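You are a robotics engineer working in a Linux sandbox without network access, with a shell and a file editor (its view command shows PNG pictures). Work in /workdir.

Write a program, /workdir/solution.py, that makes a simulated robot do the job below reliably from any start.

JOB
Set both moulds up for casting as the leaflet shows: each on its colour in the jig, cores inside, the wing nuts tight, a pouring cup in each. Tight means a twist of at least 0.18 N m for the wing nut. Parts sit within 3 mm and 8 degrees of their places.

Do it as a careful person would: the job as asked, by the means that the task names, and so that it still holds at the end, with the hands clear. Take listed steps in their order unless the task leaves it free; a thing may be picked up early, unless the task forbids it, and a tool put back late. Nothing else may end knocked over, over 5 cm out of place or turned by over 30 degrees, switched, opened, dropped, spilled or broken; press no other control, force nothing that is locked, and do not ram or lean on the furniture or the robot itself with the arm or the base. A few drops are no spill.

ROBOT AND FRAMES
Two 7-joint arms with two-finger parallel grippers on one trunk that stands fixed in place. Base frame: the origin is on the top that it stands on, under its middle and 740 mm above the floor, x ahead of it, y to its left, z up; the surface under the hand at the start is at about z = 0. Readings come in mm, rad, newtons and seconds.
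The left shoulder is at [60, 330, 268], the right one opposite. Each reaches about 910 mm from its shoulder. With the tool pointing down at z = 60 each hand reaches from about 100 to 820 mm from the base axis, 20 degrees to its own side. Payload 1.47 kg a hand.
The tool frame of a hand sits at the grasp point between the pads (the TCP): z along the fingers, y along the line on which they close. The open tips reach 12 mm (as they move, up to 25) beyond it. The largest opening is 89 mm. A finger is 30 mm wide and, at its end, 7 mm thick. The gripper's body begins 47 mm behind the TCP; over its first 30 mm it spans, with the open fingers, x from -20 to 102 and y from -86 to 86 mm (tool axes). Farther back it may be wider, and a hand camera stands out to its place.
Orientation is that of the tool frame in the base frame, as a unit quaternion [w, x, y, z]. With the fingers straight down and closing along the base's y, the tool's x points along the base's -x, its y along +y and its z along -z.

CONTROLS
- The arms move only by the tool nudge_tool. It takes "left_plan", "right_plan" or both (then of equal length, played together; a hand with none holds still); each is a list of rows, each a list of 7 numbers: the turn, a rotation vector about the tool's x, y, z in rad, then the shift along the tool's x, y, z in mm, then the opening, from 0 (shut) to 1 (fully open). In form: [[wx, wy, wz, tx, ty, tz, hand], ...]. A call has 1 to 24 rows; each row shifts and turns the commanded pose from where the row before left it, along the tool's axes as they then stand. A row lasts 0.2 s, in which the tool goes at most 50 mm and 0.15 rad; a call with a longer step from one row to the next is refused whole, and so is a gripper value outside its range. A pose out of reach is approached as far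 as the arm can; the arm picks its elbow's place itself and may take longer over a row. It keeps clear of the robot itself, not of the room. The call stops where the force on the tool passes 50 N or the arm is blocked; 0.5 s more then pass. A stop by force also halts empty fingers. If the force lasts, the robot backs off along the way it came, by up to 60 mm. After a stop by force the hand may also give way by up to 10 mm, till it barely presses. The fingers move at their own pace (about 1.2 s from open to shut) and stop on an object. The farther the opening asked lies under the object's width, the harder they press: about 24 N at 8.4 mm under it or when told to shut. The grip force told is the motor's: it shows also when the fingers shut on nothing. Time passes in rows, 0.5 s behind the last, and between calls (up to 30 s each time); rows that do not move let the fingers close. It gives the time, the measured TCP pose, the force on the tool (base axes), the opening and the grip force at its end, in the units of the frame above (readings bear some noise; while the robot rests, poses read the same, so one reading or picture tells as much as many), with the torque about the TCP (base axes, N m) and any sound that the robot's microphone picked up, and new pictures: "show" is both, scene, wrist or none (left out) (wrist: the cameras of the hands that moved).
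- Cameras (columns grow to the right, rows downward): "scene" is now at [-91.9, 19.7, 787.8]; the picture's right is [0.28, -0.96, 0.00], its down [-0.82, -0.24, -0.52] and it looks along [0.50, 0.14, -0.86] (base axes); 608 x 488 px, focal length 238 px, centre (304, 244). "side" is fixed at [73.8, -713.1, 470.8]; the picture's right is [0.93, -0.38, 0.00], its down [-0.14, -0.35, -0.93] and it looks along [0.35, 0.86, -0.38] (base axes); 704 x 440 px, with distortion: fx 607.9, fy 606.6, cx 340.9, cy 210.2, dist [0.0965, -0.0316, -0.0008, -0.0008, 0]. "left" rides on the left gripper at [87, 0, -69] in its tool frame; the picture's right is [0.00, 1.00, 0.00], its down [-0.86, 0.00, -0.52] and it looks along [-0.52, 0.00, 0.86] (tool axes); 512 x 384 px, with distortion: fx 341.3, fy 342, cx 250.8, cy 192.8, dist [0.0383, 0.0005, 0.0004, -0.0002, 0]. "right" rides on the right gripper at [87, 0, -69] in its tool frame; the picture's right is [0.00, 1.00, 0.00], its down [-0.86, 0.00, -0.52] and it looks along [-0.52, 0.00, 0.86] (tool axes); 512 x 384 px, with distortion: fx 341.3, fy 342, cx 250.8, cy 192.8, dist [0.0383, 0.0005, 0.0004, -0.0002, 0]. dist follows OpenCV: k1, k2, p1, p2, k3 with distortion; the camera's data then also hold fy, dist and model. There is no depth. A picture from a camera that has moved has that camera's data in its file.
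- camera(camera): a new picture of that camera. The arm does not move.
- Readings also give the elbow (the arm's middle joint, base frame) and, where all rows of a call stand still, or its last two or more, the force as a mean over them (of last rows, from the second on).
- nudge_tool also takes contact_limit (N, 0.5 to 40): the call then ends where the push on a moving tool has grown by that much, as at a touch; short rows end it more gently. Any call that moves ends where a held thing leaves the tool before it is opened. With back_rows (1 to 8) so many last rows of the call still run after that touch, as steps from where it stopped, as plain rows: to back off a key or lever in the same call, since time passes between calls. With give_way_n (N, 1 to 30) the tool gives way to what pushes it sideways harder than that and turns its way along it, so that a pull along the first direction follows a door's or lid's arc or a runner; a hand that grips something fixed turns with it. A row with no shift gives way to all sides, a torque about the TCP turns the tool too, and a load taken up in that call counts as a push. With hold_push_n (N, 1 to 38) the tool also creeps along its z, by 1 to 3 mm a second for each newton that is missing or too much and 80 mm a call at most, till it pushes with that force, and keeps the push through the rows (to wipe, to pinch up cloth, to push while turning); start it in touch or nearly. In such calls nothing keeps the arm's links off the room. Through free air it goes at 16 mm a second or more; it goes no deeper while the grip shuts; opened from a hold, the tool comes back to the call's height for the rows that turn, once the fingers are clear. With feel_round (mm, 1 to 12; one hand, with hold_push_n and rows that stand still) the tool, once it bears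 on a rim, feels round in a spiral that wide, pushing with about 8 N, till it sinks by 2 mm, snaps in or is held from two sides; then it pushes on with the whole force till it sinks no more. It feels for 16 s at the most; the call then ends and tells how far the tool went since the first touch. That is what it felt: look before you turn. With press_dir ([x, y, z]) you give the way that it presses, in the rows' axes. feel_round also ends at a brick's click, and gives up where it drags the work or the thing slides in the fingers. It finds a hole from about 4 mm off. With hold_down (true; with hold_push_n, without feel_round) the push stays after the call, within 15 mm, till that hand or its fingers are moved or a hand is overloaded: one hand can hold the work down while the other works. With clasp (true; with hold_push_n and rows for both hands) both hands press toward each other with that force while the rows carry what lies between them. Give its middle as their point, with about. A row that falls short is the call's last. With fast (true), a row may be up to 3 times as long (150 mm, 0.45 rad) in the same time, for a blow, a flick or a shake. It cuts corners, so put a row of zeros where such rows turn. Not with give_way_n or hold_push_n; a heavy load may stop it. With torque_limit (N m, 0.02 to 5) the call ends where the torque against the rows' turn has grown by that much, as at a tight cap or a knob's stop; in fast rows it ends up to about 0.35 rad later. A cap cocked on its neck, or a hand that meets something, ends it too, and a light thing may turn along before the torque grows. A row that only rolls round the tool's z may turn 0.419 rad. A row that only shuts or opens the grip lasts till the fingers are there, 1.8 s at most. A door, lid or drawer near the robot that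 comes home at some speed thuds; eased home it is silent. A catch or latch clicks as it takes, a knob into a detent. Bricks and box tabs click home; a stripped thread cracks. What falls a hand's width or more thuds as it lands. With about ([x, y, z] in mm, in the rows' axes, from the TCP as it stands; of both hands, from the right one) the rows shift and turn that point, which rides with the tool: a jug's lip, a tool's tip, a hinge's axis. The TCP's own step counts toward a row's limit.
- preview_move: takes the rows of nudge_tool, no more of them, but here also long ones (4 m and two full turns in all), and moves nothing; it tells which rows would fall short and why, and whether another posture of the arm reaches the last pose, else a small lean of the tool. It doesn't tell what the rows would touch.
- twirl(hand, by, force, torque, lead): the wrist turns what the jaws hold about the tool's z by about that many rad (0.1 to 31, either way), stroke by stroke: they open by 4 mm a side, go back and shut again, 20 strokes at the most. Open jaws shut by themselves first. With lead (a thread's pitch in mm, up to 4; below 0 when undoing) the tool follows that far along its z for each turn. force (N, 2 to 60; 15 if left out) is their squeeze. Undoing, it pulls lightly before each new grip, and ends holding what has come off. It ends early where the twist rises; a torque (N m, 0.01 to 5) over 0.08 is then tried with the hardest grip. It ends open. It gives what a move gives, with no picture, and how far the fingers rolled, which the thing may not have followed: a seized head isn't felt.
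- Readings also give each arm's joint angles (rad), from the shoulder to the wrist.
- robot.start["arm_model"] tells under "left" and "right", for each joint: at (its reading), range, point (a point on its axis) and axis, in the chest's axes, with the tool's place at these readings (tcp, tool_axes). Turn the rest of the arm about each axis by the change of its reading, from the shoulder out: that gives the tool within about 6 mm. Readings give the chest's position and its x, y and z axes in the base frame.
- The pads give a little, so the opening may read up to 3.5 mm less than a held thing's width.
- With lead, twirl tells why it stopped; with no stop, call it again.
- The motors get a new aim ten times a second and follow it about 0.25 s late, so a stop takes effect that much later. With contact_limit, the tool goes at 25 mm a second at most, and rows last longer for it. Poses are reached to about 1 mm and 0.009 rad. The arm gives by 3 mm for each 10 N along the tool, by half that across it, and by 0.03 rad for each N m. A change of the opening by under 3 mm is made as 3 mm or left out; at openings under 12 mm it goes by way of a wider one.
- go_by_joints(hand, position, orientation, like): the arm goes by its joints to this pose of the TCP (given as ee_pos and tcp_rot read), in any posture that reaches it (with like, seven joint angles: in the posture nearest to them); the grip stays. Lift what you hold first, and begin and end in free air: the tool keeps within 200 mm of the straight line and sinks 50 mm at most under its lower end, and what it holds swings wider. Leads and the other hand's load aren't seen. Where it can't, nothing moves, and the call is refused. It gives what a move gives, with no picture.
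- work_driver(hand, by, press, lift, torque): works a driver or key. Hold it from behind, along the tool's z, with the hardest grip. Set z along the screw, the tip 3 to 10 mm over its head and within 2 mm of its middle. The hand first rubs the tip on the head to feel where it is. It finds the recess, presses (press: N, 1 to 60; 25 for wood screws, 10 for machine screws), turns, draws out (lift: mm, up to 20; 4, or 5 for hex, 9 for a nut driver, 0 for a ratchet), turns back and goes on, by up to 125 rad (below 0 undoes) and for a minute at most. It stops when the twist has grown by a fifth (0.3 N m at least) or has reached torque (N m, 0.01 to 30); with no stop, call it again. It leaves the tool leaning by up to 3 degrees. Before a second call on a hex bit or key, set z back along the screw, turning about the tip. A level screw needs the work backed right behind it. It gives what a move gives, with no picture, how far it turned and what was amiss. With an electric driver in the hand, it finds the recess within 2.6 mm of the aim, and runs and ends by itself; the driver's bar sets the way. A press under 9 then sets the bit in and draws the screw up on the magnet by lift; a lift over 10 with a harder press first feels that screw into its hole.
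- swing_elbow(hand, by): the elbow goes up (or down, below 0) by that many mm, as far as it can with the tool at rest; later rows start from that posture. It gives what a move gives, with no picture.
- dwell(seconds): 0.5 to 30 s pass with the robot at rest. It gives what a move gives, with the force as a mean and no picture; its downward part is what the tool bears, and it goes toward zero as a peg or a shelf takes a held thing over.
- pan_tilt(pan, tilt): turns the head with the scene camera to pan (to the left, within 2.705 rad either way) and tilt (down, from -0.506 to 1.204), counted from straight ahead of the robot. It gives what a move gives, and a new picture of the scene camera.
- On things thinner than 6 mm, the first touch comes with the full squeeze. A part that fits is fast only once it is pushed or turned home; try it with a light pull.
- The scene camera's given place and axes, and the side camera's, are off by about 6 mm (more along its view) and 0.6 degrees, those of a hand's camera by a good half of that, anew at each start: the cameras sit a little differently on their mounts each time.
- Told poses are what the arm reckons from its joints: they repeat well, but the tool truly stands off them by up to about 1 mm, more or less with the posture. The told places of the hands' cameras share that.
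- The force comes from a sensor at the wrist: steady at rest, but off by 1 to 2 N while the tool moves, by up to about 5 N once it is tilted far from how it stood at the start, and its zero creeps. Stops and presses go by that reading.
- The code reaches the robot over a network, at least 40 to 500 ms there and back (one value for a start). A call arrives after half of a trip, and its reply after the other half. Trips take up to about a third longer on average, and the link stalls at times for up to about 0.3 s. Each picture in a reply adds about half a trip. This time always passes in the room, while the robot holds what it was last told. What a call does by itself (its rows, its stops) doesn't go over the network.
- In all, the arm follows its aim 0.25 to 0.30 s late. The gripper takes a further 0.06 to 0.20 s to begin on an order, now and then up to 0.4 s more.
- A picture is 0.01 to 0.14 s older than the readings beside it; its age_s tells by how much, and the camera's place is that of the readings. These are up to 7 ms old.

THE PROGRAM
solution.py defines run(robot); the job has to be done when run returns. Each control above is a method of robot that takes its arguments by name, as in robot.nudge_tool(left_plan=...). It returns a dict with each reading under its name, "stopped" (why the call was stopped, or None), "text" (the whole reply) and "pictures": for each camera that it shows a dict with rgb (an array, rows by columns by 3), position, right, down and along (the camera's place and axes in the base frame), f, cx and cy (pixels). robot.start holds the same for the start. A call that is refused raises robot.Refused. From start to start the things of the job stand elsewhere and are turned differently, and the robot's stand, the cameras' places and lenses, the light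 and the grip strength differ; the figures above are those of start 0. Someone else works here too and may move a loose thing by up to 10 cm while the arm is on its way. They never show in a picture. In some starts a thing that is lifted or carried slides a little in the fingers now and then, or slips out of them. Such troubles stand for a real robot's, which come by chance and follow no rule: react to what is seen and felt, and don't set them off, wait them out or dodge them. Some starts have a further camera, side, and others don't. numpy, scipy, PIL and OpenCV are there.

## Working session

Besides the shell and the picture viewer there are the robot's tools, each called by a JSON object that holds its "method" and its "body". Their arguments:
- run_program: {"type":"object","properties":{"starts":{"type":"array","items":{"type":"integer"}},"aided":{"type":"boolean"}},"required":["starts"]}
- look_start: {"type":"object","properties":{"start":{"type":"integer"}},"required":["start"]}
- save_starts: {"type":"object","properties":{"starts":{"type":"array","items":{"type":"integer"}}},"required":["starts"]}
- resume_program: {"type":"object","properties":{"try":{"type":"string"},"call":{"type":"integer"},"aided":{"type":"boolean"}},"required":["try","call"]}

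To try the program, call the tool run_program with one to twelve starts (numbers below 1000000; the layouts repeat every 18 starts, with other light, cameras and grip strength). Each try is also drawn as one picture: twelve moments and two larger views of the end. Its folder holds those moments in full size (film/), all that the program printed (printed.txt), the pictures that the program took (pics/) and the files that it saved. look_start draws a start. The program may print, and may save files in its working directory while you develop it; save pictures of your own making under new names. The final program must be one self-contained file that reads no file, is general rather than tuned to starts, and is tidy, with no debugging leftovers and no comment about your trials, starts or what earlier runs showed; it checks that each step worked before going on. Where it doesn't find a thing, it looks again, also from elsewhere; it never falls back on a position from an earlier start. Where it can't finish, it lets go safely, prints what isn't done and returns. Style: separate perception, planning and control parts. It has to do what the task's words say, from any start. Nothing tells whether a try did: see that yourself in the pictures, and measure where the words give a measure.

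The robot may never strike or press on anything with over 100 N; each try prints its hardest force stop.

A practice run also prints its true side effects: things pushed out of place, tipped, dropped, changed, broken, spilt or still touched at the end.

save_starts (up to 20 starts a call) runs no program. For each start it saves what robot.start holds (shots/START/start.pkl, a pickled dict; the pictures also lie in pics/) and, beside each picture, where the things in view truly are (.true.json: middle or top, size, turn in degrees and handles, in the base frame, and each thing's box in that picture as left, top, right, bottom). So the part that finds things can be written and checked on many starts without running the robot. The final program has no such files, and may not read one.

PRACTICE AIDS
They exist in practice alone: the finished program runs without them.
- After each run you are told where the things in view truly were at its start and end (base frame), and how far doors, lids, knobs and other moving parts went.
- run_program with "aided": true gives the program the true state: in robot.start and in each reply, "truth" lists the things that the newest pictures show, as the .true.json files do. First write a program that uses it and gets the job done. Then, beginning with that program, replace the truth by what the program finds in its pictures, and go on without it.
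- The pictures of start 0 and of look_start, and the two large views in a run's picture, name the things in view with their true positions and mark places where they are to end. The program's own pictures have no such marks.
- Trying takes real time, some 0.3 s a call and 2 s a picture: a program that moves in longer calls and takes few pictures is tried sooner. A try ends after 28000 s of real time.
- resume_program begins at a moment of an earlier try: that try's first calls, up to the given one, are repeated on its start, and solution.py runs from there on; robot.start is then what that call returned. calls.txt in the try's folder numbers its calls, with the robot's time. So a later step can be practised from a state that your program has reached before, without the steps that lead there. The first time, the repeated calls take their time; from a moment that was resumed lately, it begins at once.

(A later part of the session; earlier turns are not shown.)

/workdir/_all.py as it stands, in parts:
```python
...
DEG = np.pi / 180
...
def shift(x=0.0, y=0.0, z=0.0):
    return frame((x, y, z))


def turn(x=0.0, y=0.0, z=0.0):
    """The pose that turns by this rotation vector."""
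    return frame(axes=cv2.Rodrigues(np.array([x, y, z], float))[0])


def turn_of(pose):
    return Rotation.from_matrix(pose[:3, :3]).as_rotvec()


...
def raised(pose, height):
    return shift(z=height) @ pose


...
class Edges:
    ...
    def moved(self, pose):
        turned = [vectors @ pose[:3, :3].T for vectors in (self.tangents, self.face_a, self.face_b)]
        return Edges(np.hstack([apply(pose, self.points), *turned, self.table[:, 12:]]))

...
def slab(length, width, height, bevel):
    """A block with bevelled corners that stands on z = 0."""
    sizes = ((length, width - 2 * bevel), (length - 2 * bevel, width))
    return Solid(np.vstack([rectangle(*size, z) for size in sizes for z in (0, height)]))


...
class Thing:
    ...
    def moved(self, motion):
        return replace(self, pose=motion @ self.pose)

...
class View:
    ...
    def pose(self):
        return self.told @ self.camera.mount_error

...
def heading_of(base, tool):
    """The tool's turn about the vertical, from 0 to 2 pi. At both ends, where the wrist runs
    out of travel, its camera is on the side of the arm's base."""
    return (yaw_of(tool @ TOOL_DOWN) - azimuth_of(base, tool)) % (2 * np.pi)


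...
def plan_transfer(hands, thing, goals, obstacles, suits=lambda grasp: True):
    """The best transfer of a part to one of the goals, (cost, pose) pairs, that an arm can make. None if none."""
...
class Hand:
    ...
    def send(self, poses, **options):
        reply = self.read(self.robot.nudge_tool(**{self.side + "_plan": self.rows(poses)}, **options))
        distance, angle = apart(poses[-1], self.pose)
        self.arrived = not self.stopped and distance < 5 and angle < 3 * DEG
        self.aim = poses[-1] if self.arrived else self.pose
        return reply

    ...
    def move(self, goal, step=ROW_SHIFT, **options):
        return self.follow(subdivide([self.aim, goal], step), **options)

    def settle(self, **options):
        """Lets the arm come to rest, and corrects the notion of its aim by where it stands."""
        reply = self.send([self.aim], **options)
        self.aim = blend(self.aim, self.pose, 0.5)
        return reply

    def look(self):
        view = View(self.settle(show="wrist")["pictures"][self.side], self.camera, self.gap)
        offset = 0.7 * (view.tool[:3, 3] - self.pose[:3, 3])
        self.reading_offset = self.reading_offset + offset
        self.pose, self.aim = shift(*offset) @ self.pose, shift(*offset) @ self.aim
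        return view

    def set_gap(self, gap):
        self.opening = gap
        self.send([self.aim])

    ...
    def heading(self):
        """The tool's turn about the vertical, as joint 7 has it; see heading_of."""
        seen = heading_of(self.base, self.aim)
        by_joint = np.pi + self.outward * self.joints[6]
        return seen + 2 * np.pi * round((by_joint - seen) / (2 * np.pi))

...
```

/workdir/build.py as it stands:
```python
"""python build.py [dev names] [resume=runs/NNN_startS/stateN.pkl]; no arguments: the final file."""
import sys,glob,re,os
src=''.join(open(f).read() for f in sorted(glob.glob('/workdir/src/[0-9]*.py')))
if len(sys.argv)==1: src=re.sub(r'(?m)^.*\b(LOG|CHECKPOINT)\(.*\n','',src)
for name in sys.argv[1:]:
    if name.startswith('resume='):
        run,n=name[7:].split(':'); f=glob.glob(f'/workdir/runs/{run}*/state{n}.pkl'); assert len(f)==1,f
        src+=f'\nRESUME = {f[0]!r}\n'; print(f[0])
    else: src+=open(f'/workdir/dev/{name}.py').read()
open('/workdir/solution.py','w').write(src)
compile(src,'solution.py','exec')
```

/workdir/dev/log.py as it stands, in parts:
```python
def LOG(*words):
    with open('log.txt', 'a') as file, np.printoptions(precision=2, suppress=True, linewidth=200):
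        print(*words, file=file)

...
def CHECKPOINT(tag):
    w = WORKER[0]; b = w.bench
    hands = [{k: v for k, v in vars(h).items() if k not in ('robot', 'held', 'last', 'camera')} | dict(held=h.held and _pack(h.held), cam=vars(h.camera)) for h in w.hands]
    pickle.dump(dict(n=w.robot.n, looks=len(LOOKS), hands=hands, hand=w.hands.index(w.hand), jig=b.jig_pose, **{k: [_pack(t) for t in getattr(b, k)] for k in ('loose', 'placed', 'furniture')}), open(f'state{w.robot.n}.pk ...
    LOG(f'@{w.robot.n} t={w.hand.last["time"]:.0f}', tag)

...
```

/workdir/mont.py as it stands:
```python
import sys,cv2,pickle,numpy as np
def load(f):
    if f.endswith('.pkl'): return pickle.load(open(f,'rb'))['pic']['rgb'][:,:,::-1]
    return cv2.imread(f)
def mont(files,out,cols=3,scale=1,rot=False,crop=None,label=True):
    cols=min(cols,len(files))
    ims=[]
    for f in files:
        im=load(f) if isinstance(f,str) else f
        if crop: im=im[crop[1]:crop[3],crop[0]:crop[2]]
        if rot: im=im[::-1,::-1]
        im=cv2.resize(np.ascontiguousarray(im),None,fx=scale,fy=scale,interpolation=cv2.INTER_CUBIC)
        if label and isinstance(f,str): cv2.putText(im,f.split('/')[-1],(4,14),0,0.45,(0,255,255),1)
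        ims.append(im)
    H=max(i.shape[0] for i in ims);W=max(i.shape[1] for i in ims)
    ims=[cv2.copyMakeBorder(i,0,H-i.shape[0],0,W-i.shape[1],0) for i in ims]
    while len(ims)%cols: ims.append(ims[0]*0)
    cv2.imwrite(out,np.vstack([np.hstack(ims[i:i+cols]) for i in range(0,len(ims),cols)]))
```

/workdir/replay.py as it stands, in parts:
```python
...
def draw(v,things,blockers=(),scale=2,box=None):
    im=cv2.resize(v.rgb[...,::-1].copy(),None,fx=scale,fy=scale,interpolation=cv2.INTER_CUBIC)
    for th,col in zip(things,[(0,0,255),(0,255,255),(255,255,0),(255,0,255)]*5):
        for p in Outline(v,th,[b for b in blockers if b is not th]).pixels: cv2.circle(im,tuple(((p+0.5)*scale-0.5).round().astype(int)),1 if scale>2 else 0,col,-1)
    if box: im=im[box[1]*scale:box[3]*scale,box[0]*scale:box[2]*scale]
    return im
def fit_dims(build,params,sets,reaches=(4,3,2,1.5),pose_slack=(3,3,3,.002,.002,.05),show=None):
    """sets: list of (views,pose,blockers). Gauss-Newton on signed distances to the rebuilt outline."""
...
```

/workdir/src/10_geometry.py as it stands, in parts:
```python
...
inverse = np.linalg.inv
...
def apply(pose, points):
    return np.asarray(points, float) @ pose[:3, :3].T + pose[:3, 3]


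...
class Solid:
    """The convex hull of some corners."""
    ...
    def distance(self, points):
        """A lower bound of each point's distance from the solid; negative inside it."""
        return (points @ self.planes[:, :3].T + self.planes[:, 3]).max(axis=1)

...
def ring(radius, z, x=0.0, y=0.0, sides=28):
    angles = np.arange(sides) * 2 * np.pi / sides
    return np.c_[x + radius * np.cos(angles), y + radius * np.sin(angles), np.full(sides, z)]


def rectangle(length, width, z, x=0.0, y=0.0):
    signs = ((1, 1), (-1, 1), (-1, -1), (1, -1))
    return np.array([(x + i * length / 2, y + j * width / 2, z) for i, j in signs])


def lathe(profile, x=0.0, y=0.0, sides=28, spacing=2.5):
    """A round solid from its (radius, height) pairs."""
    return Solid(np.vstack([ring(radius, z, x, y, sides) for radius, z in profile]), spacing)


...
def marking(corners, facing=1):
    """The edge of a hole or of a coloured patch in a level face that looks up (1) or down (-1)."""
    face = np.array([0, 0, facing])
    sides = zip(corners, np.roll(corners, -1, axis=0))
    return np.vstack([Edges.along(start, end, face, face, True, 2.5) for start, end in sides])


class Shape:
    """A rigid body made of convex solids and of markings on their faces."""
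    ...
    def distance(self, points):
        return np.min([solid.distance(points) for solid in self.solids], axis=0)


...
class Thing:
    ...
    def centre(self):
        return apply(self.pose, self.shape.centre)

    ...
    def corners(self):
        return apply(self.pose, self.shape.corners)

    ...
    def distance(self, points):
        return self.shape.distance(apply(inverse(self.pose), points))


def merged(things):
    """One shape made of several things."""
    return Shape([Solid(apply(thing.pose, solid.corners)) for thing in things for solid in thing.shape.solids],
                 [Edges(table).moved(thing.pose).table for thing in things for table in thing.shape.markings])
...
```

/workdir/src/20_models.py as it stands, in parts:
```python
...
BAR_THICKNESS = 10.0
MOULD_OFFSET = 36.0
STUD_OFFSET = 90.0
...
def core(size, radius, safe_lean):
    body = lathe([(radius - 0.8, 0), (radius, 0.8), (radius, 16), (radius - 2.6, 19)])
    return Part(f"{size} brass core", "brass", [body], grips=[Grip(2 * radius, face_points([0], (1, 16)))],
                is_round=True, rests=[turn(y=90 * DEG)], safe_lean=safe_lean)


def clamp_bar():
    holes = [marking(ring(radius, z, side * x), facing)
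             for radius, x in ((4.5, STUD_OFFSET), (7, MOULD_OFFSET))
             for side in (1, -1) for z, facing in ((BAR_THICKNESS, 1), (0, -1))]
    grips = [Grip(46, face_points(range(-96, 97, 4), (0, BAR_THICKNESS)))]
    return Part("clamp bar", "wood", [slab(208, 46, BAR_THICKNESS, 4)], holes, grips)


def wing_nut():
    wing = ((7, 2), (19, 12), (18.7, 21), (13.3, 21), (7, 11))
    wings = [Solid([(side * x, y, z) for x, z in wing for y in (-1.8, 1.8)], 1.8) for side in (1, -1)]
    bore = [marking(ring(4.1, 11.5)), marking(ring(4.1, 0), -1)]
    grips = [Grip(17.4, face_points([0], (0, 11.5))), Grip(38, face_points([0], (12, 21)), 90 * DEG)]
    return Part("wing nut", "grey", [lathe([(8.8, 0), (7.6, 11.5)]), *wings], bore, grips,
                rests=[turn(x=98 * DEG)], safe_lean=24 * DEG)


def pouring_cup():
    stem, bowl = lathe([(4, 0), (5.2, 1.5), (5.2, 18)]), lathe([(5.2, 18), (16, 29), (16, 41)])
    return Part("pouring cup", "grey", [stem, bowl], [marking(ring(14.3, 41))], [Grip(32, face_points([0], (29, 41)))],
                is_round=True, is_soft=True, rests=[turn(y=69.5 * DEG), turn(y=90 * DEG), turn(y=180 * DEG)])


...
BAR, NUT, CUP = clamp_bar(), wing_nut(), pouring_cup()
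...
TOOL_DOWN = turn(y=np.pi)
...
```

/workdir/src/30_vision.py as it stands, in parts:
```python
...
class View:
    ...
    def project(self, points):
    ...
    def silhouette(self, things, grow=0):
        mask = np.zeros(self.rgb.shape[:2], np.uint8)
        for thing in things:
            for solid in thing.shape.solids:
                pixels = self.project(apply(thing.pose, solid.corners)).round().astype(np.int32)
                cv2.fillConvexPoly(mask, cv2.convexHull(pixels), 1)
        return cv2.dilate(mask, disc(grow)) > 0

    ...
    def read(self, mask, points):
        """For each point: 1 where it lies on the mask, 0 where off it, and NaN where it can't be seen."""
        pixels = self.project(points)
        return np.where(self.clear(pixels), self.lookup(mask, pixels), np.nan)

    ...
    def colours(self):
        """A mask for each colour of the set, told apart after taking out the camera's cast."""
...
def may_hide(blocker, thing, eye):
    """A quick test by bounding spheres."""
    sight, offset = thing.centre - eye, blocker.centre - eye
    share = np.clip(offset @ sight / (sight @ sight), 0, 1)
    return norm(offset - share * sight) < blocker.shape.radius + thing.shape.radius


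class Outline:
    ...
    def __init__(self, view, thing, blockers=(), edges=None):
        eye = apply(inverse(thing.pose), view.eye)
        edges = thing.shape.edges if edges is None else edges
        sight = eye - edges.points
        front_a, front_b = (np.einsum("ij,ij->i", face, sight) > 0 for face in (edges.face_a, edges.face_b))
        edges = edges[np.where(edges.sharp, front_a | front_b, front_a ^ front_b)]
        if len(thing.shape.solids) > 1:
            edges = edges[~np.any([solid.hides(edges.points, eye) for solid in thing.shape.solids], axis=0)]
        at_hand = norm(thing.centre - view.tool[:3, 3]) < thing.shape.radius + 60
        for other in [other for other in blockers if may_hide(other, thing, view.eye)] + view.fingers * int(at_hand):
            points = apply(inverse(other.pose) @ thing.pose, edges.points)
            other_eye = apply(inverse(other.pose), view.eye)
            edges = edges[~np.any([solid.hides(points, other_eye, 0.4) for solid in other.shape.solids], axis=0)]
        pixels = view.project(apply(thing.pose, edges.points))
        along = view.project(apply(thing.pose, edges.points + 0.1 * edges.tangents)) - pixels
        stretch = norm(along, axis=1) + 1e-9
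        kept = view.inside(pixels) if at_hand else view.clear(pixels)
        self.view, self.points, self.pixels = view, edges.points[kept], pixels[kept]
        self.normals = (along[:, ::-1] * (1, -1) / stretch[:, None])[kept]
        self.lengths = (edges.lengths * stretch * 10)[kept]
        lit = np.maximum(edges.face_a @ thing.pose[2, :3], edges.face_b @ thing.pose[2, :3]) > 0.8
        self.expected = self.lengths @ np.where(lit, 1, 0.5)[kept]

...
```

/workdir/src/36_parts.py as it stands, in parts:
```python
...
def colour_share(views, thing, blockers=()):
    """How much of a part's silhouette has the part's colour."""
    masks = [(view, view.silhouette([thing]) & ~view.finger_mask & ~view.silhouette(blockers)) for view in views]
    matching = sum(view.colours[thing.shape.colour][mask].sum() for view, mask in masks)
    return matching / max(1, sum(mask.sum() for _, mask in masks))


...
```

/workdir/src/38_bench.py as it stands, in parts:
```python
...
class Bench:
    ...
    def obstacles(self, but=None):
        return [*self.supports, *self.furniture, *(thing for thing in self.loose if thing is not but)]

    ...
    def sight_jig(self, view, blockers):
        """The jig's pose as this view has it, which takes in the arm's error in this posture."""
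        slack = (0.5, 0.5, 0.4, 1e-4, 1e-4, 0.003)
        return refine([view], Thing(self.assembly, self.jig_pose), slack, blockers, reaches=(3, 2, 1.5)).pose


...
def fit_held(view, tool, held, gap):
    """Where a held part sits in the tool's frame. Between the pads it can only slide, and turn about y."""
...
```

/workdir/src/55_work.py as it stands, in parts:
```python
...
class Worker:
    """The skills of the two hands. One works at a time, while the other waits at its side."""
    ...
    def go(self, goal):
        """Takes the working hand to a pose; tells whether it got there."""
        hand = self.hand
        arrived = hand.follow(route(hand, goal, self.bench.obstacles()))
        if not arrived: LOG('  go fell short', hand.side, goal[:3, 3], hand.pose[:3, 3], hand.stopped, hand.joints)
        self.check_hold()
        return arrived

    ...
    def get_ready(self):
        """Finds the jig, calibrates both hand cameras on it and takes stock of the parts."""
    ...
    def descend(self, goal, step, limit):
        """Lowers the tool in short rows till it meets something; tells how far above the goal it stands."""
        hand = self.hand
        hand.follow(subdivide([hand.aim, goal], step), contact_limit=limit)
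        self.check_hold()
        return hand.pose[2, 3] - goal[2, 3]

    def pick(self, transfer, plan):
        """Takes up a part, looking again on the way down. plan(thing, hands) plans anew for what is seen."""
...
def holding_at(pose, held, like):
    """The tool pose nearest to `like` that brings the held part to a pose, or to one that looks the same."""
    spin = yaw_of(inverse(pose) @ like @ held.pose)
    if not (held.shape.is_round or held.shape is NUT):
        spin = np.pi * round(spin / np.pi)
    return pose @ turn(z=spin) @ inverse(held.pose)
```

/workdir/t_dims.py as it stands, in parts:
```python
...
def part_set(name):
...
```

```bash
cd /workdir; python - <<'E'
s=open('src/36_parts.py').read()
s=s.replace('''    masks = [(view, view.silhouette([thing]) & ~view.finger_mask & ~view.silhouette(blockers)) for view in views]
    matching = sum(view.colours[thing.shape.colour][mask].sum() for view, mask in masks)
    return matching / max(1, sum(mask.sum() for _, mask in masks))
''','''    top, matching, seen = thing.corners[thing.corners[:, 2] > thing.centre[2]], 0, 0
    for view in views:
        in_front = [other for other in blockers if may_hide(other, thing, view.eye) and other.hides(top, view.eye).any()]
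        mask = view.silhouette([thing]) & ~view.finger_mask & ~view.silhouette(in_front)
        matching, seen = matching + view.colours[thing.shape.colour][mask].sum(), seen + mask.sum()
    return matching / max(1, seen)
''')
open('src/36_parts.py','w').write(s)
s=open('src/10_geometry.py').read()
s=s.replace('''        return self.shape.distance(apply(inverse(self.pose), points))
''','''        return self.shape.distance(apply(inverse(self.pose), points))

    def hides(self, points, eye, margin=-0.3):
        points, eye = apply(inverse(self.pose), points), apply(inverse(self.pose), eye)
        return np.any([solid.hides(points, eye, margin) for solid in self.shape.solids], axis=0)
''')
open('src/10_geometry.py','w').write(s)
s=open('src/30_vision.py').read()
s=s.replace('''            points = apply(inverse(other.pose) @ thing.pose, edges.points)
            other_eye = apply(inverse(other.pose), view.eye)
            edges = edges[~np.any([solid.hides(points, other_eye, 0.4) for solid in other.shape.solids], axis=0)]
''','''            edges = edges[~other.hides(apply(thing.pose, edges.points), view.eye, 0.4)]
''')
open('src/30_vision.py','w').write(s)
E
cat > t_small.py <<'E'
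from t_dims import *
ims=[]
def show(vs,t,r=32,k=5):
    for v in vs[::2]:
        c=v.project(t.centre).astype(int); ims.append(draw(v,[t],scale=k,box=(c[0]-r,c[1]-r,c[0]+r,c[1]+r)))
sl=(3,3,.05,.001,.001,.05)
for n,r in (('large brass core',12),('small brass core',7)):
    s=part_set(n)
    t=fit_dims(lambda r,h1,h,rt:Shape([lathe([(r-0.8,0),(r,0.8),(r,h1),(rt,h)],sides=40)]),dict(r=r,h1=16,h=19,rt=r-2.6),[s],pose_slack=sl)[0]; show(s[0],t)
s=part_set('pouring cup')
t=fit_dims(lambda r,h1,h,ri:Shape([lathe([(5.2,18),(r,h1),(r,h)],sides=40)],[marking(ring(ri,h))]),dict(r=16,h1=29,h=41,ri=14.3),[s],pose_slack=sl)[0]; show(s[0],t,48,3)
s=part_set('wing nut')
def nut(r0,r1,h,b,xo,xi,H,w,zk):
    wing=((7,2),(xo+0.3,zk),(xo,H),(xi,H),(7,11))
    return Shape([lathe([(r0,0),(r1,h)]),*[Solid([(sd*x,y,z) for x,z in wing for y in(-w,w)],1.8) for sd in(1,-1)]],[marking(ring(b,h))])
t=fit_dims(nut,dict(r0=8.8,r1=7.6,h=11.5,b=4.1,xo=18.7,xi=13.3,H=21,w=1.8,zk=12),[s],pose_slack=sl)[0]; show(s[0],t,40,4)
s=part_set('clamp bar')
def bar(L,W,H,bev,r1,r2,x1,x2): return Shape([Solid(np.vstack([rectangle(L-a,W-b,z) for z in(0,H) for a,b in((0,2*bev),(2*bev,0))]))],[marking(ring(r,H,sd*x)) for r,x in((r1,x1),(r2,x2)) for sd in(1,-1)])
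fit_dims(bar,dict(L=208,W=46,H=10,bev=4,r1=4.5,r2=7,x1=90,x2=36),[s],pose_slack=sl)
mont(ims,'m1.png',cols=4,scale=0.9)
E
rm -f m1.png; python t_small.py | grep -v poses
```

```text
large brass core right free z 9.50344887059053 board 8.959521995540499
{'r': '11.74±0.03', 'h1': '15.70±0.08', 'h': '19.05±0.07', 'rt': '9.47±0.02'} res 0.28
small brass core left free z 8.330354013844756 board 7.997075455637674
{'r': '6.78±0.04', 'h1': '15.65±0.13', 'h': '19.08±0.10', 'rt': '4.47±0.04'} res 0.3
pouring cup right free z 9.2560438921474 board 8.959521995540499
{'r': '16.00±0.02', 'h1': '28.96±0.09', 'h': '40.92±0.06', 'ri': '14.50±0.02'} res 0.21
wing nut left free z 7.8525025744003205 board 7.997075455637674
{'r0': '8.89±0.06', 'r1': '7.49±0.03', 'h': '11.63±0.08', 'b': '4.38±0.04', 'xo': '18.46±0.07', 'xi': '12.94±0.09', 'H': '20.98±0.10', 'w': '1.68±0.03', 'zk': '10.13±0.41'} res 0.3
clamp bar left free z 8.361402875056399 board 7.997075455637674
{'L': '208.20±0.05', 'W': '45.71±0.03', 'H': '9.91±0.04', 'bev': '4.92±0.05', 'r1': '4.89±0.03', 'r2': '7.70±0.02', 'x1': '90.22±0.04', 'x2': '36.10±0.03'} res 0.22
```

View /workdir/m1.png

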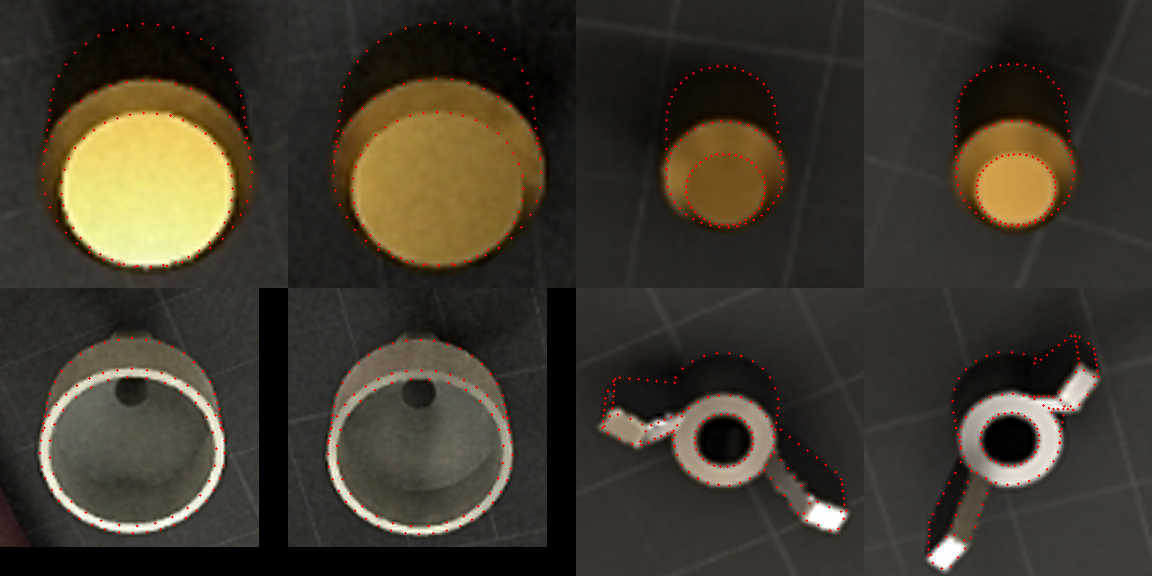

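```bash
cd /workdir; python - <<'E'
s=open('src/20_models.py').read()
s=s.replace("(radius, 16), (radius - 2.6, 19)]","(radius, 15.8), (radius - 2.4, 19)]")
s=s.replace("((4.5, STUD_OFFSET), (7, MOULD_OFFSET))","((4.9, STUD_OFFSET), (7.7, MOULD_OFFSET))").replace("slab(208, 46, BAR_THICKNESS, 4)","slab(208, 45.8, BAR_THICKNESS, 5)")
s=s.replace("((7, 2), (19, 12), (18.7, 21), (13.3, 21), (7, 11))","((7, 2), (18.8, 10.5), (18.5, 21), (13, 21), (7, 11))").replace("(-1.8, 1.8)], 1.8)","(-1.7, 1.7)], 1.8)")
s=s.replace("ring(4.1, 11.5)), marking(ring(4.1, 0)","ring(4.35, 11.6)), marking(ring(4.35, 0)").replace("[(8.8, 0), (7.6, 11.5)]","[(8.9, 0), (7.5, 11.6)]").replace("ring(14.3, 41)","ring(14.5, 41)")
open('src/20_models.py','w').write(s)
E
python build.py log resume=016:112
```

```text
/workdir/runs/016_start3/state112.pkl
```

{"method": "resume_program", "body": {"try": "016_start3", "call": 112}}

```text
start 3: the program ran to its end; ended at 397 s after 169 calls; force stops 0; side effects: none; picture: runs/018_start3/film.png
truly, at the start (base frame, mm): lower green mould half middle [248.0, 277.0, 22.0], turned -107.0 degrees; upper green mould half middle [209.0, 392.0, 19.0], turned 28.0 degrees; small brass core middle [426.0, 120.0, 19.0], turned -21.0 degrees; small brass core middle [457.0, 89.0, 19.0], turned -29.0 degrees; lower pink mould half middle [285.0, -55.0, 22.0], turned -90.0 degrees; upper pink mould half middle [285.0, -145.0, 19.0], turned -90.0 degrees; large brass core middle [414.0, -89.0, 19.0], turned 96.0 degrees; clamp bar middle [462.0, 285.0, 14.0], turned -107.0 degrees; pouring cup middle [499.0, 425.0, 30.0], turned -152.0 degrees; pouring cup middle [298.0, -210.0, 30.0], turned 136.0 degrees; wing nut middle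 [289.0, 438.0, 20.0], turned -141.0 degrees; wing nut middle [371.0, -247.0, 20.0], turned -154.0 degrees; casting leaflet middle [630.0, 120.0, 133.0], turned -90.0 degrees; casting jig middle [320.0, 120.0, 44.0], turned -90.0 degrees; black project board middle [345.0, 120.0, 11.0], turned -90.0 degrees
truly, at the end (base frame, mm): lower green mould half middle [320.0, 156.0, 36.0], turned -90.0 degrees; upper green mould half middle [320.0, 156.0, 53.0], turned 90.0 degrees; small brass core middle [340.0, 156.0, 45.0], turned -42.0 degrees; small brass core middle [302.0, 155.0, 45.0], turned -27.0 degrees; lower pink mould half middle [320.0, 84.0, 36.0], turned -90.0 degrees; upper pink mould half middle [320.0, 84.0, 53.0], turned -90.0 degrees; large brass core middle [320.0, 84.0, 45.0], turned 86.0 degrees; clamp bar middle [320.0, 119.0, 68.0], turned 90.0 degrees; pouring cup middle [499.0, 425.0, 30.0], turned -152.0 degrees; pouring cup middle [298.0, -210.0, 30.0], turned 136.0 degrees; wing nut middle [289.0, 438.0, 20.0], turned -141.0 degrees; wing nut middle [371.0, -247.0, 20.0], turned -154.0 degrees; casting jig middle [320.0, 120.0, 44.0], turned -90.0 degrees; black project board middle [345.0, 120.0, 11.0], turned -90.0 degrees; casting leaflet middle [630.0, 120.0, 133.0], turned -90.0 degrees
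```

```bash
cd /workdir; ./lg 018 150 | grep -v 'confirm\|gripped'
```

```text
== 018_start3
@112 t=174 SEAT small brass core
  pick left [426.15 119.05  42.69] pitch 0 w 13.8 open 31.8 22.8 head 201 182 cost 1.4 0.1 0.9
  held [-0.02  0.03 -0.08] [ 0.94  0.15 -0.07] ratio 0.76 67 [67, 64, 67, 67, 65]
  insert jig [-0.05  0.11 -0.52] off [ 0.17 -0.12] [ 0.17 -0.42] height 5.41 [-0.2 -0.1 -0.3] True
@131 t=206 touched
  held [-0.1   0.19 -0.01] [-0.88 -0.01 -0.  ] ratio 0.74 69 [69, 69, 69, 70, 72]
  insert jig [-0.08  0.11 -0.37] off [-0.12 -0.25] [ 0.08 -0.45] height -0.64 [-0.4  0.2  1.9] False
@136 t=212 touched
  inspect [ 0.59 -0.44  0.21] [-0.45 -0.61 -0.01] 1.05 [ 0.05  0.05 -0.52]
@141 t=219 SEAT small brass core
  pick left [457.23  88.19  42.68] pitch 0 w 13.8 open 31.8 22.8 head 179 186 cost 1.4 0.0 0.9
  held [-0.49  0.26  0.2 ] [ 0.09 -0.12 -0.02] ratio 0.75 68 [68, 69, 68, 68, 68]
  insert jig [-0.16  0.19 -0.43] off [-0.13 -0.56] [ 0.37 -0.36] height -1.09 [-0.6  0.5  2.5] False
@159 t=250 touched
  inspect [ 0.91 -0.35  0.01] [-0.04 -0.74 -0.01] 1.03 [ 0.02  0.16 -0.57]
@164 t=256 SEAT large brass core
  no reach right [320.18  82.64  70.04] 182 [ 0. -0. -1.] 18 right hand would fall short: row 17, 18 (row 17: the arm would meet the other arm; short 
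  no reach right [320.18  82.64  70.04] 167 [ 0. -0. -1.] 18 right hand would fall short: row 17, 18 (row 17: the arm would meet the other arm; short 
  no reach right [320.18  82.64  70.04] 197 [ 0. -0. -1.] 18 right hand would fall short: row 17, 18 (row 17: the arm would meet the other arm; short 
  no reach right [320.18  82.64  70.04] 152 [ 0. -0. -1.] 18 right hand would fall short: row 17, 18 (row 17: the arm would meet the other arm; short 
  no reach right [320.18  82.64  70.04] 212 [ 0. -0. -1.] 18 right hand would fall short: row 17, 18 (row 17: the arm would meet the other arm; short 
  no reach right [320.18  82.64  70.04] 137 [ 0. -0. -1.] 18 right hand would fall short: row 17, 18 (row 17: the arm would meet the other arm; short 
  no reach right [320.18  82.64  70.04] 227 [ 0. -0. -1.] 18 right hand would fall short: row 17, 18 (row 17: the arm would meet the other arm; short 
  no reach right [320.18  82.64  70.04] 122 [ 0. -0. -1.] 18 right hand would fall short: row 17, 18 (row 17: the arm would meet the other arm; short 
  no reach right [320.18  82.64  70.04] 242 [ 0. -0. -1.] 18 right hand would fall short: row 17, 18 (row 17: the arm would meet the other arm; short 
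  no reach right [320.18  82.64  70.04] 107 [ 0. -0. -1.] 18 right hand would fall short: row 17, 18 (row 17: the arm would meet the other arm; short 
  no reach right [320.18  82.64  70.04] 257 [ 0. -0. -1.] 18 right hand would fall short: row 17, 18 (row 17: the arm would meet the other arm; short 
  pick left [414.26 -89.95  42.68] pitch 0 w 23.8 open 41.8 32.8 head 194 179 cost 1.4 1.2 0.7
  held [0.17 0.09 0.08] [-0.06  0.17  0.12] ratio 0.83 155 [155, 154, 107, 154, 155]
  insert jig [-0.25  0.19 -0.76] off [ 0.13 -0.03] [ 0.23 -0.43] height -0.94 [-0.7  0.7  2.3] False
@195 t=289 touched
  inspect [ 0.62 -0.77  0.89] [-0.85 -0.51  0.03] 0.92 [-0.29  0.21 -0.84]
@200 t=295 SEAT upper green mould half
  no reach left [209.08 390.41  39.94] 95 [-0.  0. -1.] 12 left hand would fall short: row 12 (row 12: joint 2, 4 at its end (1 is at the shoulder); s
  no reach left [209.08 390.41  39.94] 275 [ 0. -0. -1.] 12 left hand would fall short: row 12 (row 12: joint 2, 4 at its end (1 is at the shoulder); 
  no reach right [209.08 390.41  39.94] 219 [ 0. -0. -1.] 24 right hand would fall short: row 12, 13, 14, 15, 16, 17, 18, 19, 20, 21, 22, 23, 24 (row 
  no reach right [209.08 390.41  39.94] 39 [-0.  0. -1.] 24 right hand would fall short: row 12, 13, 14, 15, 16, 17, 18, 19, 20, 21, 22, 23, 24 (row 1
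  no reach left [207.29 393.85  41.1 ] 94 [ 0.08 -0.15 -0.98] 12 left hand would fall short: row 12 (row 12: joint 2, 4 at its end (1 is at the should
  pick left [210.73 387.47  40.35] pitch -10 w 48 open 66 57.0 head 97 214 cost 1.0 1.5 0.1
  held [ 0.26  0.03 -0.38] [0.01 0.21 0.03] ratio 0.78 374 [374, 373, 374, 374, 41]
  insert jig [-0.09  0.27 -0.08] off [-0.07  0.19] [0.53 0.09] height -0.22 [-2.   1.4  4.8] False
@225 t=322 touched
  inspect [ 0.55 -0.42 -0.04] [ 0.05  0.1  -0.09] 0.74 [-0.14  0.46 -0.13]
@230 t=327 SEAT upper pink mould half
  no reach right [320.18  82.64  75.01] 122 [ 0. -0. -1.] 18 right hand would fall short: row 17, 18 (row 17: the arm would meet the other arm; short 
  no reach right [312.18  82.64  73.51] 121 [ 0. -0. -1.] 18 right hand would fall short: row 18 (row 18: the arm would meet the other arm; short by 2
  no reach right [312.18  82.64  75.01] 121 [ 0. -0. -1.] 18 right hand would fall short: row 18 (row 18: the arm would meet the other arm; short by 2
  pick left [ 285.48 -145.84   36.03] pitch 0 w 48 open 60 57.0 head 245 224 cost 0.0 2.0 0.1
  held [-0.26  0.15  0.3 ] [ 0.16 -0.22 -0.08] ratio 0.72 354 [354, 354, 354, 354, 354]
  insert jig [-0.09  0.28 -0.4 ] off [ 0.47 -0.2 ] [-0.13 -0.1 ] height 0.02 [-0.6  1.1  4. ] False
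@252 t=353 touched
  inspect [0.12 0.02 0.18] [ 0.07 -0.01 -0.18] 0.76 [-0.12  0.25 -0.39]
@257 t=359 SEAT clamp bar
  pick left [462.32 284.24  33.03] pitch 0 w 46 open 64 55.0 head 260 129 cost 0.6 0.5 0.9
  held [ 0.14  0.11 -0.28] [ 0.2  -0.   -0.03] ratio 0.74 446 [446, 446, 279, 446, 253]
  insert jig [ 0.07  0.24 -0.05] off [-0.14 -0.07] [ 0.16 -0.67] height 0.1 [-1.6  2.8  5.6] False
@276 t=391 touched
  inspect [-0.55 -0.2  -0.14] [-0.13 -0.14 -0.18] 0.75 [-0.09  0.03 -0.22]
@281 t=397 end
```

```bash
cd /workdir; cat > dev/nut1.py <<'E'

def run(robot):
    w = Worker(robot); w.get_ready(); bench = w.bench
    thing = [t for t in bench.loose if t.shape is NUT][0]
    thing = max([t for t in bench.loose if t.shape is NUT], key=lambda t: t.centre[1])
    seat = shift(0, 90, 57)
    def plan(thing, hands):
        goals = [(0, bench.jig_pose @ seat @ turn(z=y * DEG)) for y in range(0, 360, 15)]
        base = w.hands[0].base
        goals = [(0, p) for _, p in goals if abs(heading_of(base, p @ TOOL_DOWN) - 270 * DEG) < 10 * DEG]
        return plan_transfer(w.hands[:1], thing, goals, bench.obstacles(but=thing), suits=lambda g: g.pitch == 0 and g.width < 20)
    transfer = w.pick(plan(thing, w.hands), plan)
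    hand = w.hand; tool = transfer.place.tool
    w.go(raised(tool, 7))
    view = hand.look()
    hand.held = fit_held(view, hand.pose, hand.held, hand.gap)
    jig_pose = bench.sight_jig(view, [hand.held.moved(hand.pose)])
    bench.jig_pose = hand.jig_pose = jig_pose
    tool = holding_at(jig_pose @ seat, hand.held, tool)
    hand.move(raised(tool, 3), 3); hand.settle()
    def st(tag, r=None):
        LOG(tag, 'nut', (inverse(jig_pose) @ hand.pose @ hand.held.pose)[:3, 3], 'head', round(hand.heading() / DEG), 'F', hand.force, 'T', hand.torque, hand.gap, hand.stopped and hand.stopped[:60], [l for l in hand.last['text'].split('\n') if 'sound' in l.lower()])
    st('above'); LOG('held', hand.held.pose[:3, 3], turn_of(hand.held.pose @ TOOL_DOWN) / DEG)
    CHECKPOINT('above')
    w.descend(raised(tool, -6), 0.7, 4); st('touch')
    hand.look(); CHECKPOINT('touch')
    axis = (jig_pose @ seat)[:3, 3]
    for i in range(6):
        start = hand.aim
        poses = [shift(*axis) @ turn(z=-k * 7.5 * DEG) @ shift(*-axis) @ start for k in range(1, 5)]
        hand.send(poses, hold_push_n=4, torque_limit=0.25); hand.aim = hand.pose; st(f'turn{i}')
    hand.look(); CHECKPOINT('turned')
    hand.send([raised(hand.aim, 0.5 * k) for k in range(1, 7)], contact_limit=4); st('pull')
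    LOG(hand.last['text'])
E
python build.py log nut1 resume=018:281
```

```text
/workdir/runs/018_start3/state281.pkl
```

{"method": "resume_program", "body": {"try": "018_start3", "call": 281}}

```text
start 3: the program ran to its end; ended at 433 s after 27 calls; force stops 0; side effects: mould nut0 is still touched; picture: runs/019_start3/film.png
truly, at the start (base frame, mm): lower green mould half middle [248.0, 277.0, 22.0], turned -107.0 degrees; upper green mould half middle [209.0, 392.0, 19.0], turned 28.0 degrees; small brass core middle [426.0, 120.0, 19.0], turned -21.0 degrees; small brass core middle [457.0, 89.0, 19.0], turned -29.0 degrees; lower pink mould half middle [285.0, -55.0, 22.0], turned -90.0 degrees; upper pink mould half middle [285.0, -145.0, 19.0], turned -90.0 degrees; large brass core middle [414.0, -89.0, 19.0], turned 96.0 degrees; clamp bar middle [462.0, 285.0, 14.0], turned -107.0 degrees; pouring cup middle [499.0, 425.0, 30.0], turned -152.0 degrees; pouring cup middle [298.0, -210.0, 30.0], turned 136.0 degrees; wing nut middle [289.0, 438.0, 20.0], turned -141.0 degrees; wing nut middle [371.0, -247.0, 20.0], turned -154.0 degrees; casting leaflet middle [630.0, 120.0, 133.0], turned -90.0 degrees; casting jig middle [320.0, 120.0, 44.0], turned -90.0 degrees; black project board middle [345.0, 120.0, 11.0], turned -90.0 degrees
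truly, at the end (base frame, mm): lower green mould half middle [321.0, 156.0, 36.0], turned -90.0 degrees; upper green mould half middle [321.0, 156.0, 53.0], turned 90.0 degrees; small brass core middle [340.0, 156.0, 45.0], turned -42.0 degrees; small brass core middle [302.0, 155.0, 45.0], turned -27.0 degrees; lower pink mould half middle [320.0, 84.0, 36.0], turned -90.0 degrees; upper pink mould half middle [320.0, 84.0, 53.0], turned -90.0 degrees; large brass core middle [320.0, 84.0, 45.0], turned 86.0 degrees; clamp bar middle [320.0, 119.0, 68.0], turned 90.0 degrees; pouring cup middle [499.0, 425.0, 30.0], turned -152.0 degrees; pouring cup middle [298.0, -210.0, 30.0], turned 136.0 degrees; wing nut middle [320.0, 210.0, 89.0], turned 61.0 degrees; wing nut middle [371.0, -247.0, 20.0], turned -154.0 degrees; casting jig middle [320.0, 120.0, 44.0], turned -90.0 degrees; black project board middle [345.0, 120.0, 11.0], turned -90.0 degrees; casting leaflet middle [630.0, 120.0, 133.0], turned -90.0 degrees
```

```bash
cd /workdir; ./lg 019 220; R=runs/019_start3; rm -f m1.png; python -c "
from mont import *
import glob
mont(sorted(glob.glob('$R/look*.pkl'))[-3:],'m1.png',cols=3,crop=(130,100,390,384),scale=1.5)"
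```

```text
== 019_start3
  confirm wing nut [289.03 437.    18.72] moved [-0.13  0.48 -0.83] lean 0 ratio 0.66 col 0.95 [116, 116]
  confirm wing nut [289.32 437.14  18.69] moved [ 0.29  0.14 -0.03] lean 0 ratio 0.61 col 0.92 [226, 226]
  pick left [289.32 437.14  35.44] pitch 0 w 17.4 open 35.4 26.4 head 195 265 cost 0.0 0.8 0.6
  gripped 17.2 err [ 0.14 -0.22  0.24] [-0.1  0.3 -0.8]
  held [-0.2   0.17  0.05] [-0.65  0.03  0.35] ratio 0.62 142 [142, 142, 143, 82, 83]
above nut [ 0.06 90.26 60.58] head 265 F [-0.1  0.2 -1.2] T [-0.03 -0.02  0.01] 16.8 None []
held [-0.43  0.17 27.06] [   0.27   -1.01 -179.64]
@298 t=420 above
touch nut [-0.04 90.36 56.58] head 265 F [-1.1  0.5 -1.3] T [-0.07 -0.01  0.01] 16.8 stopped in row 7 (left hand): the force on the tool changed  []
@300 t=423 touch
turn0 nut [ 0.02 90.2  56.29] head 235 F [-2.1  0.5  2. ] T [0.02 0.03 0.03] 16.8 None []
turn1 nut [-0.06 90.27 56.39] head 205 F [-2.4  1.3  1.8] T [0.02 0.   0.03] 16.8 None []
turn2 nut [-0.08 90.14 56.29] head 175 F [-2.7  3.9  2.5] T [0.   0.05 0.02] 16.8 None []
turn3 nut [-0.19 90.01 56.19] head 145 F [-5.8  4.2  6.4] T [0.01 0.12 0.04] 16.8 None []
turn4 nut [-0.08 89.89 55.99] head 115 F [-5.2  1.6  5.7] T [-0.06  0.19  0.04] 16.8 None []
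turn5 nut [-0.09 90.08 55.99] head 85 F [-5.4  3.7  4.4] T [0.09 0.07 0.04] 16.8 None []
@307 t=432 turned
pull nut [-0.19 89.88 55.98] head 85 F [-0.3  0.4 -0.7] T [-0.01  0.05 -0.01] 16.8 stopped in row 2 (left hand): the force on the tool changed  []
time: 433.3
left_ee_pos: [319.9, 209.4, 105.6]
left_tcp_rot: [0.002, -0.5, 0.866, -0.006]
left_ft_force: [-0.3, 0.4, -0.7]
left_wrist_torque: [-0.01, 0.05, -0.01]
left_finger_gap: 16.8
left_grip_force: 22.0
left_joint angles: [1.424, -0.805, -1.059, 2.794, -0.841, 1.0, -1.025]
left_elbow: [76.9, 527.9, 489.9]
right_ee_pos: [300.0, -419.3, 340.3]
right_tcp_rot: [-0.001, 0.984, -0.177, -0.001]
right_ft_force: [-0.2, 0.0, 0.1]
right_wrist_torque: [-0.01, -0.01, 0.0]
right_finger_gap: 88.9
right_grip_force: 0.1
right_joint angles: [-0.347, -0.757, -0.007, 2.349, -0.002, 1.552, 0.003]
right_elbow: [-94.2, -275.1, 517.0]
left joints allow a turn about the tool's z of: [2.269, -5.585]
chest position: [0.0, 0.0, 268.0]
chest axes: [[1.0, 0.0, 0.0], [0.0, 1.0, 0.0], [0.0, 0.0, 1.0]]
head pan, tilt: [0.26, 1.019]
stopped in row 2 (left hand): the force on the tool changed by as much as was asked; the commanded pose now lies on the row's line, as far along as the tool got
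```

View /workdir/m1.png

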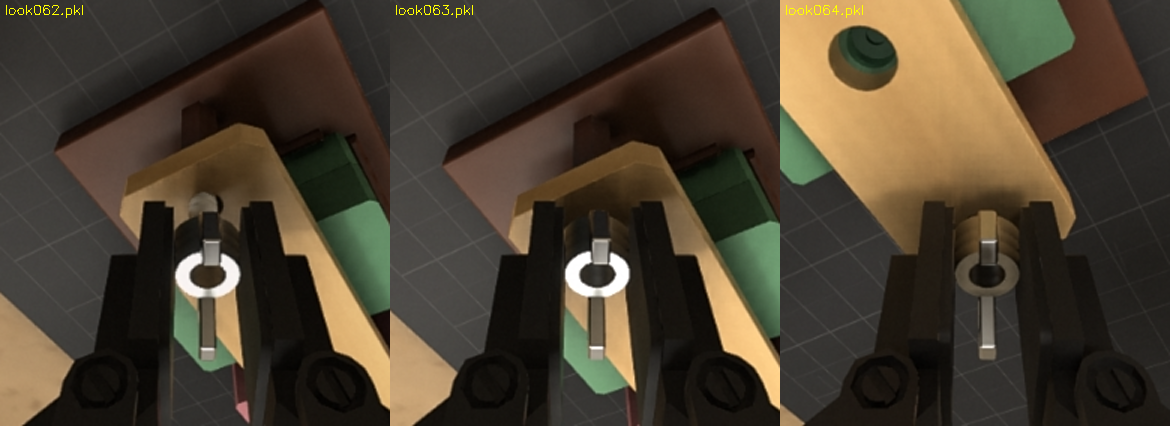

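```bash
cd /workdir; cat > dev/nut2.py <<'E'

def run(robot):
    w = Worker(robot); w.get_ready(); bench = w.bench
    hand = w.hand; jig_pose = bench.jig_pose
    def st(tag, r=None):
        LOG(tag, 'nut', (inverse(jig_pose) @ hand.pose @ hand.held.pose)[:3, 3], 'head', round(hand.heading() / DEG), 'F', hand.force, 'T', hand.torque[2], hand.gap, hand.stopped and hand.stopped[:70], [l for l in hand.last['text'].split('\n') if 'sound' in l.lower() or 'hear' in l.lower()] or '', hand.last['time'])
    def spin(angle, n, lead, **o):
        axis = (hand.aim @ hand.held.pose)[:3, 3]
        start = hand.aim
        hand.send([shift(*axis) @ shift(z=lead * angle * k / n / 2 / np.pi) @ turn(z=angle * k / n) @ shift(*-axis) @ start for k in range(1, n + 1)], **o)
    for stroke in range(12):
        hand.set_gap(47); spin(np.pi, 8, 0); hand.set_gap(0); st('grip')
        z = (inverse(jig_pose) @ hand.aim @ hand.held.pose)[2, 3]
        if z > 51.6:
            spin(-np.pi, 8, 1.25, torque_limit=0.1); st(f'stroke{stroke}')
        else:
            CHECKPOINT('fine')
            for i in range(12):
                spin(-15 * DEG, 3, 1.25); st(f'   fine{i}')
                if abs(hand.torque[2]) > 0.35: hand.look(); return
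E
python build.py log nut2 resume=019:307
```

```text
/workdir/runs/019_start3/state307.pkl
```

{"method": "resume_program", "body": {"try": "019_start3", "call": 307}}

```text
start 3: the program ran to its end; ended at 519 s after 48 calls; force stops 0; side effects: mould nut0 is still touched; picture: runs/020_start3/film.png
truly, at the start (base frame, mm): lower green mould half middle [248.0, 277.0, 22.0], turned -107.0 degrees; upper green mould half middle [209.0, 392.0, 19.0], turned 28.0 degrees; small brass core middle [426.0, 120.0, 19.0], turned -21.0 degrees; small brass core middle [457.0, 89.0, 19.0], turned -29.0 degrees; lower pink mould half middle [285.0, -55.0, 22.0], turned -90.0 degrees; upper pink mould half middle [285.0, -145.0, 19.0], turned -90.0 degrees; large brass core middle [414.0, -89.0, 19.0], turned 96.0 degrees; clamp bar middle [462.0, 285.0, 14.0], turned -107.0 degrees; pouring cup middle [499.0, 425.0, 30.0], turned -152.0 degrees; pouring cup middle [298.0, -210.0, 30.0], turned 136.0 degrees; wing nut middle [289.0, 438.0, 20.0], turned -141.0 degrees; wing nut middle [371.0, -247.0, 20.0], turned -154.0 degrees; casting leaflet middle [630.0, 120.0, 133.0], turned -90.0 degrees; casting jig middle [320.0, 120.0, 44.0], turned -90.0 degrees; black project board middle [345.0, 120.0, 11.0], turned -90.0 degrees
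truly, at the end (base frame, mm): lower green mould half middle [321.0, 155.0, 36.0], turned -90.0 degrees; upper green mould half middle [321.0, 155.0, 53.0], turned 90.0 degrees; lower pink mould half middle [320.0, 84.0, 36.0], turned -90.0 degrees; upper pink mould half middle [320.0, 84.0, 53.0], turned -90.0 degrees; clamp bar middle [320.0, 119.0, 68.0], turned 90.0 degrees; pouring cup middle [499.0, 425.0, 30.0], turned -152.0 degrees; pouring cup middle [298.0, -210.0, 30.0], turned 136.0 degrees; wing nut middle [321.0, 210.0, 84.0], turned -94.0 degrees; wing nut middle [371.0, -247.0, 20.0], turned -154.0 degrees; casting jig middle [320.0, 120.0, 44.0], turned -90.0 degrees; black project board middle [345.0, 120.0, 11.0], turned -90.0 degrees; casting leaflet middle [630.0, 120.0, 133.0], turned -90.0 degrees
```

```bash
cd /workdir; ./lg 020 180
```

```text
== 020_start3
grip nut [ 0.1  90.05 54.58] head 265 F [-0.6  1.3 -1.3] T 0.01 17.2 None  437.8
stroke0 nut [-0.09 90.33 54.28] head 85 F [-1.6  4.1  0. ] T 0.04 17.2 None  440.5
grip nut [ 0.07 90.2  53.38] head 265 F [-0.9  0.9 -1.3] T 0.0 17.2 None  445.9
stroke1 nut [ 0.05 90.13 52.98] head 85 F [-1.7  3.4 -0.4] T 0.03 17.2 None  448.4
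grip nut [-0.25 89.58 52.68] head 265 F [-2.   1.2 -1. ] T 0.0 17.2 None  454.1
stroke2 nut [ 0.44 90.87 52.18] head 85 F [-2.7  3.9  0.7] T 0.04 17.2 None  456.8
grip nut [-0.08 89.42 52.58] head 265 F [-0.7 -0.4 -1.1] T -0.01 17.2 None  462.2
stroke3 nut [ 0.59 90.69 51.98] head 85 F [ 0.   4.6 -0.1] T 0.03 17.2 None  464.9
grip nut [ 0.39 89.94 51.28] head 265 F [-0.6  0.6 -1. ] T 0.0 17.6 None  470.1
stroke4 nut [ 0.27 90.24 50.88] head 85 F [-1.6  4.5  0.7] T 0.02 17.2 None  472.5
grip nut [ 0.17 89.65 50.48] head 265 F [-0.9  0.7 -1.1] T 0.0 17.6 None  477.9
stroke5 nut [ 0.27 90.34 50.18] head 85 F [ 0.7  4.4 -0.3] T 0.0 17.6 None  480.9
grip nut [ 0.02 89.26 49.78] head 265 F [-0.8 -0.1 -1. ] T -0.01 17.6 None  486.1
stroke6 nut [ 0.74 90.67 49.38] head 85 F [ 0.   4.3 -0.1] T 0.02 17.6 None  489.1
grip nut [ 0.2  89.55 48.98] head 265 F [ 1.6 -1.1 -0.9] T -0.01 17.6 None  494.7
stroke7 nut [ 0.58 90.71 48.89] head 85 F [-0.2  4.1  2.4] T 0.03 17.6 None  498.1
grip nut [-0.11 89.37 48.88] head 265 F [ 0.6 -0.1 -0.9] T 0.01 17.6 None  503.5
@342 t=504 fine
   fine0 nut [-0.28 89.38 48.88] head 250 F [-0.2  0.2 -1. ] T 0.04 17.6 None  504.7
   fine1 nut [-0.31 89.48 48.88] head 235 F [-0.1  0.2 -1. ] T 0.0 17.2 None  505.9
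   fine2 nut [-0.47 89.58 48.88] head 220 F [-0.1  0.1 -1.1] T 0.03 17.2 None  507.1
   fine3 nut [-0.44 89.64 48.88] head 205 F [-0.3  0.  -0.8] T 0.0 17.2 None  508.3
   fine4 nut [-0.55 89.85 48.88] head 190 F [-0.1  0.6 -1.1] T 0.0 17.2 None  509.5
   fine5 nut [-0.37 89.9  48.88] head 175 F [-0.3  0.5 -1. ] T 0.0 17.2 None  510.7
   fine6 nut [-0.42 90.09 48.98] head 160 F [-0.2  0.7 -0.8] T 0.04 17.2 None  511.9
   fine7 nut [-0.33 90.21 48.98] head 145 F [ 0.3  0.4 -0.9] T 0.02 17.2 None  513.1
   fine8 nut [-0.16 90.3  48.98] head 130 F [-0.1 -0.2 -1. ] T 0.02 17.2 None  514.3
   fine9 nut [ 0.35 89.68 49.18] head 115 F [-1.5  0.7  2.1] T 0.13 17.2 None  515.5
   fine10 nut [ 0.08 90.41 49.28] head 100 F [-1.3  0.4  1.8] T 0.26 17.2 None  516.7
   fine11 nut [ 0.35 90.55 49.28] head 85 F [-1.2 -0.3  2. ] T 0.52 17.6 None  517.9
```

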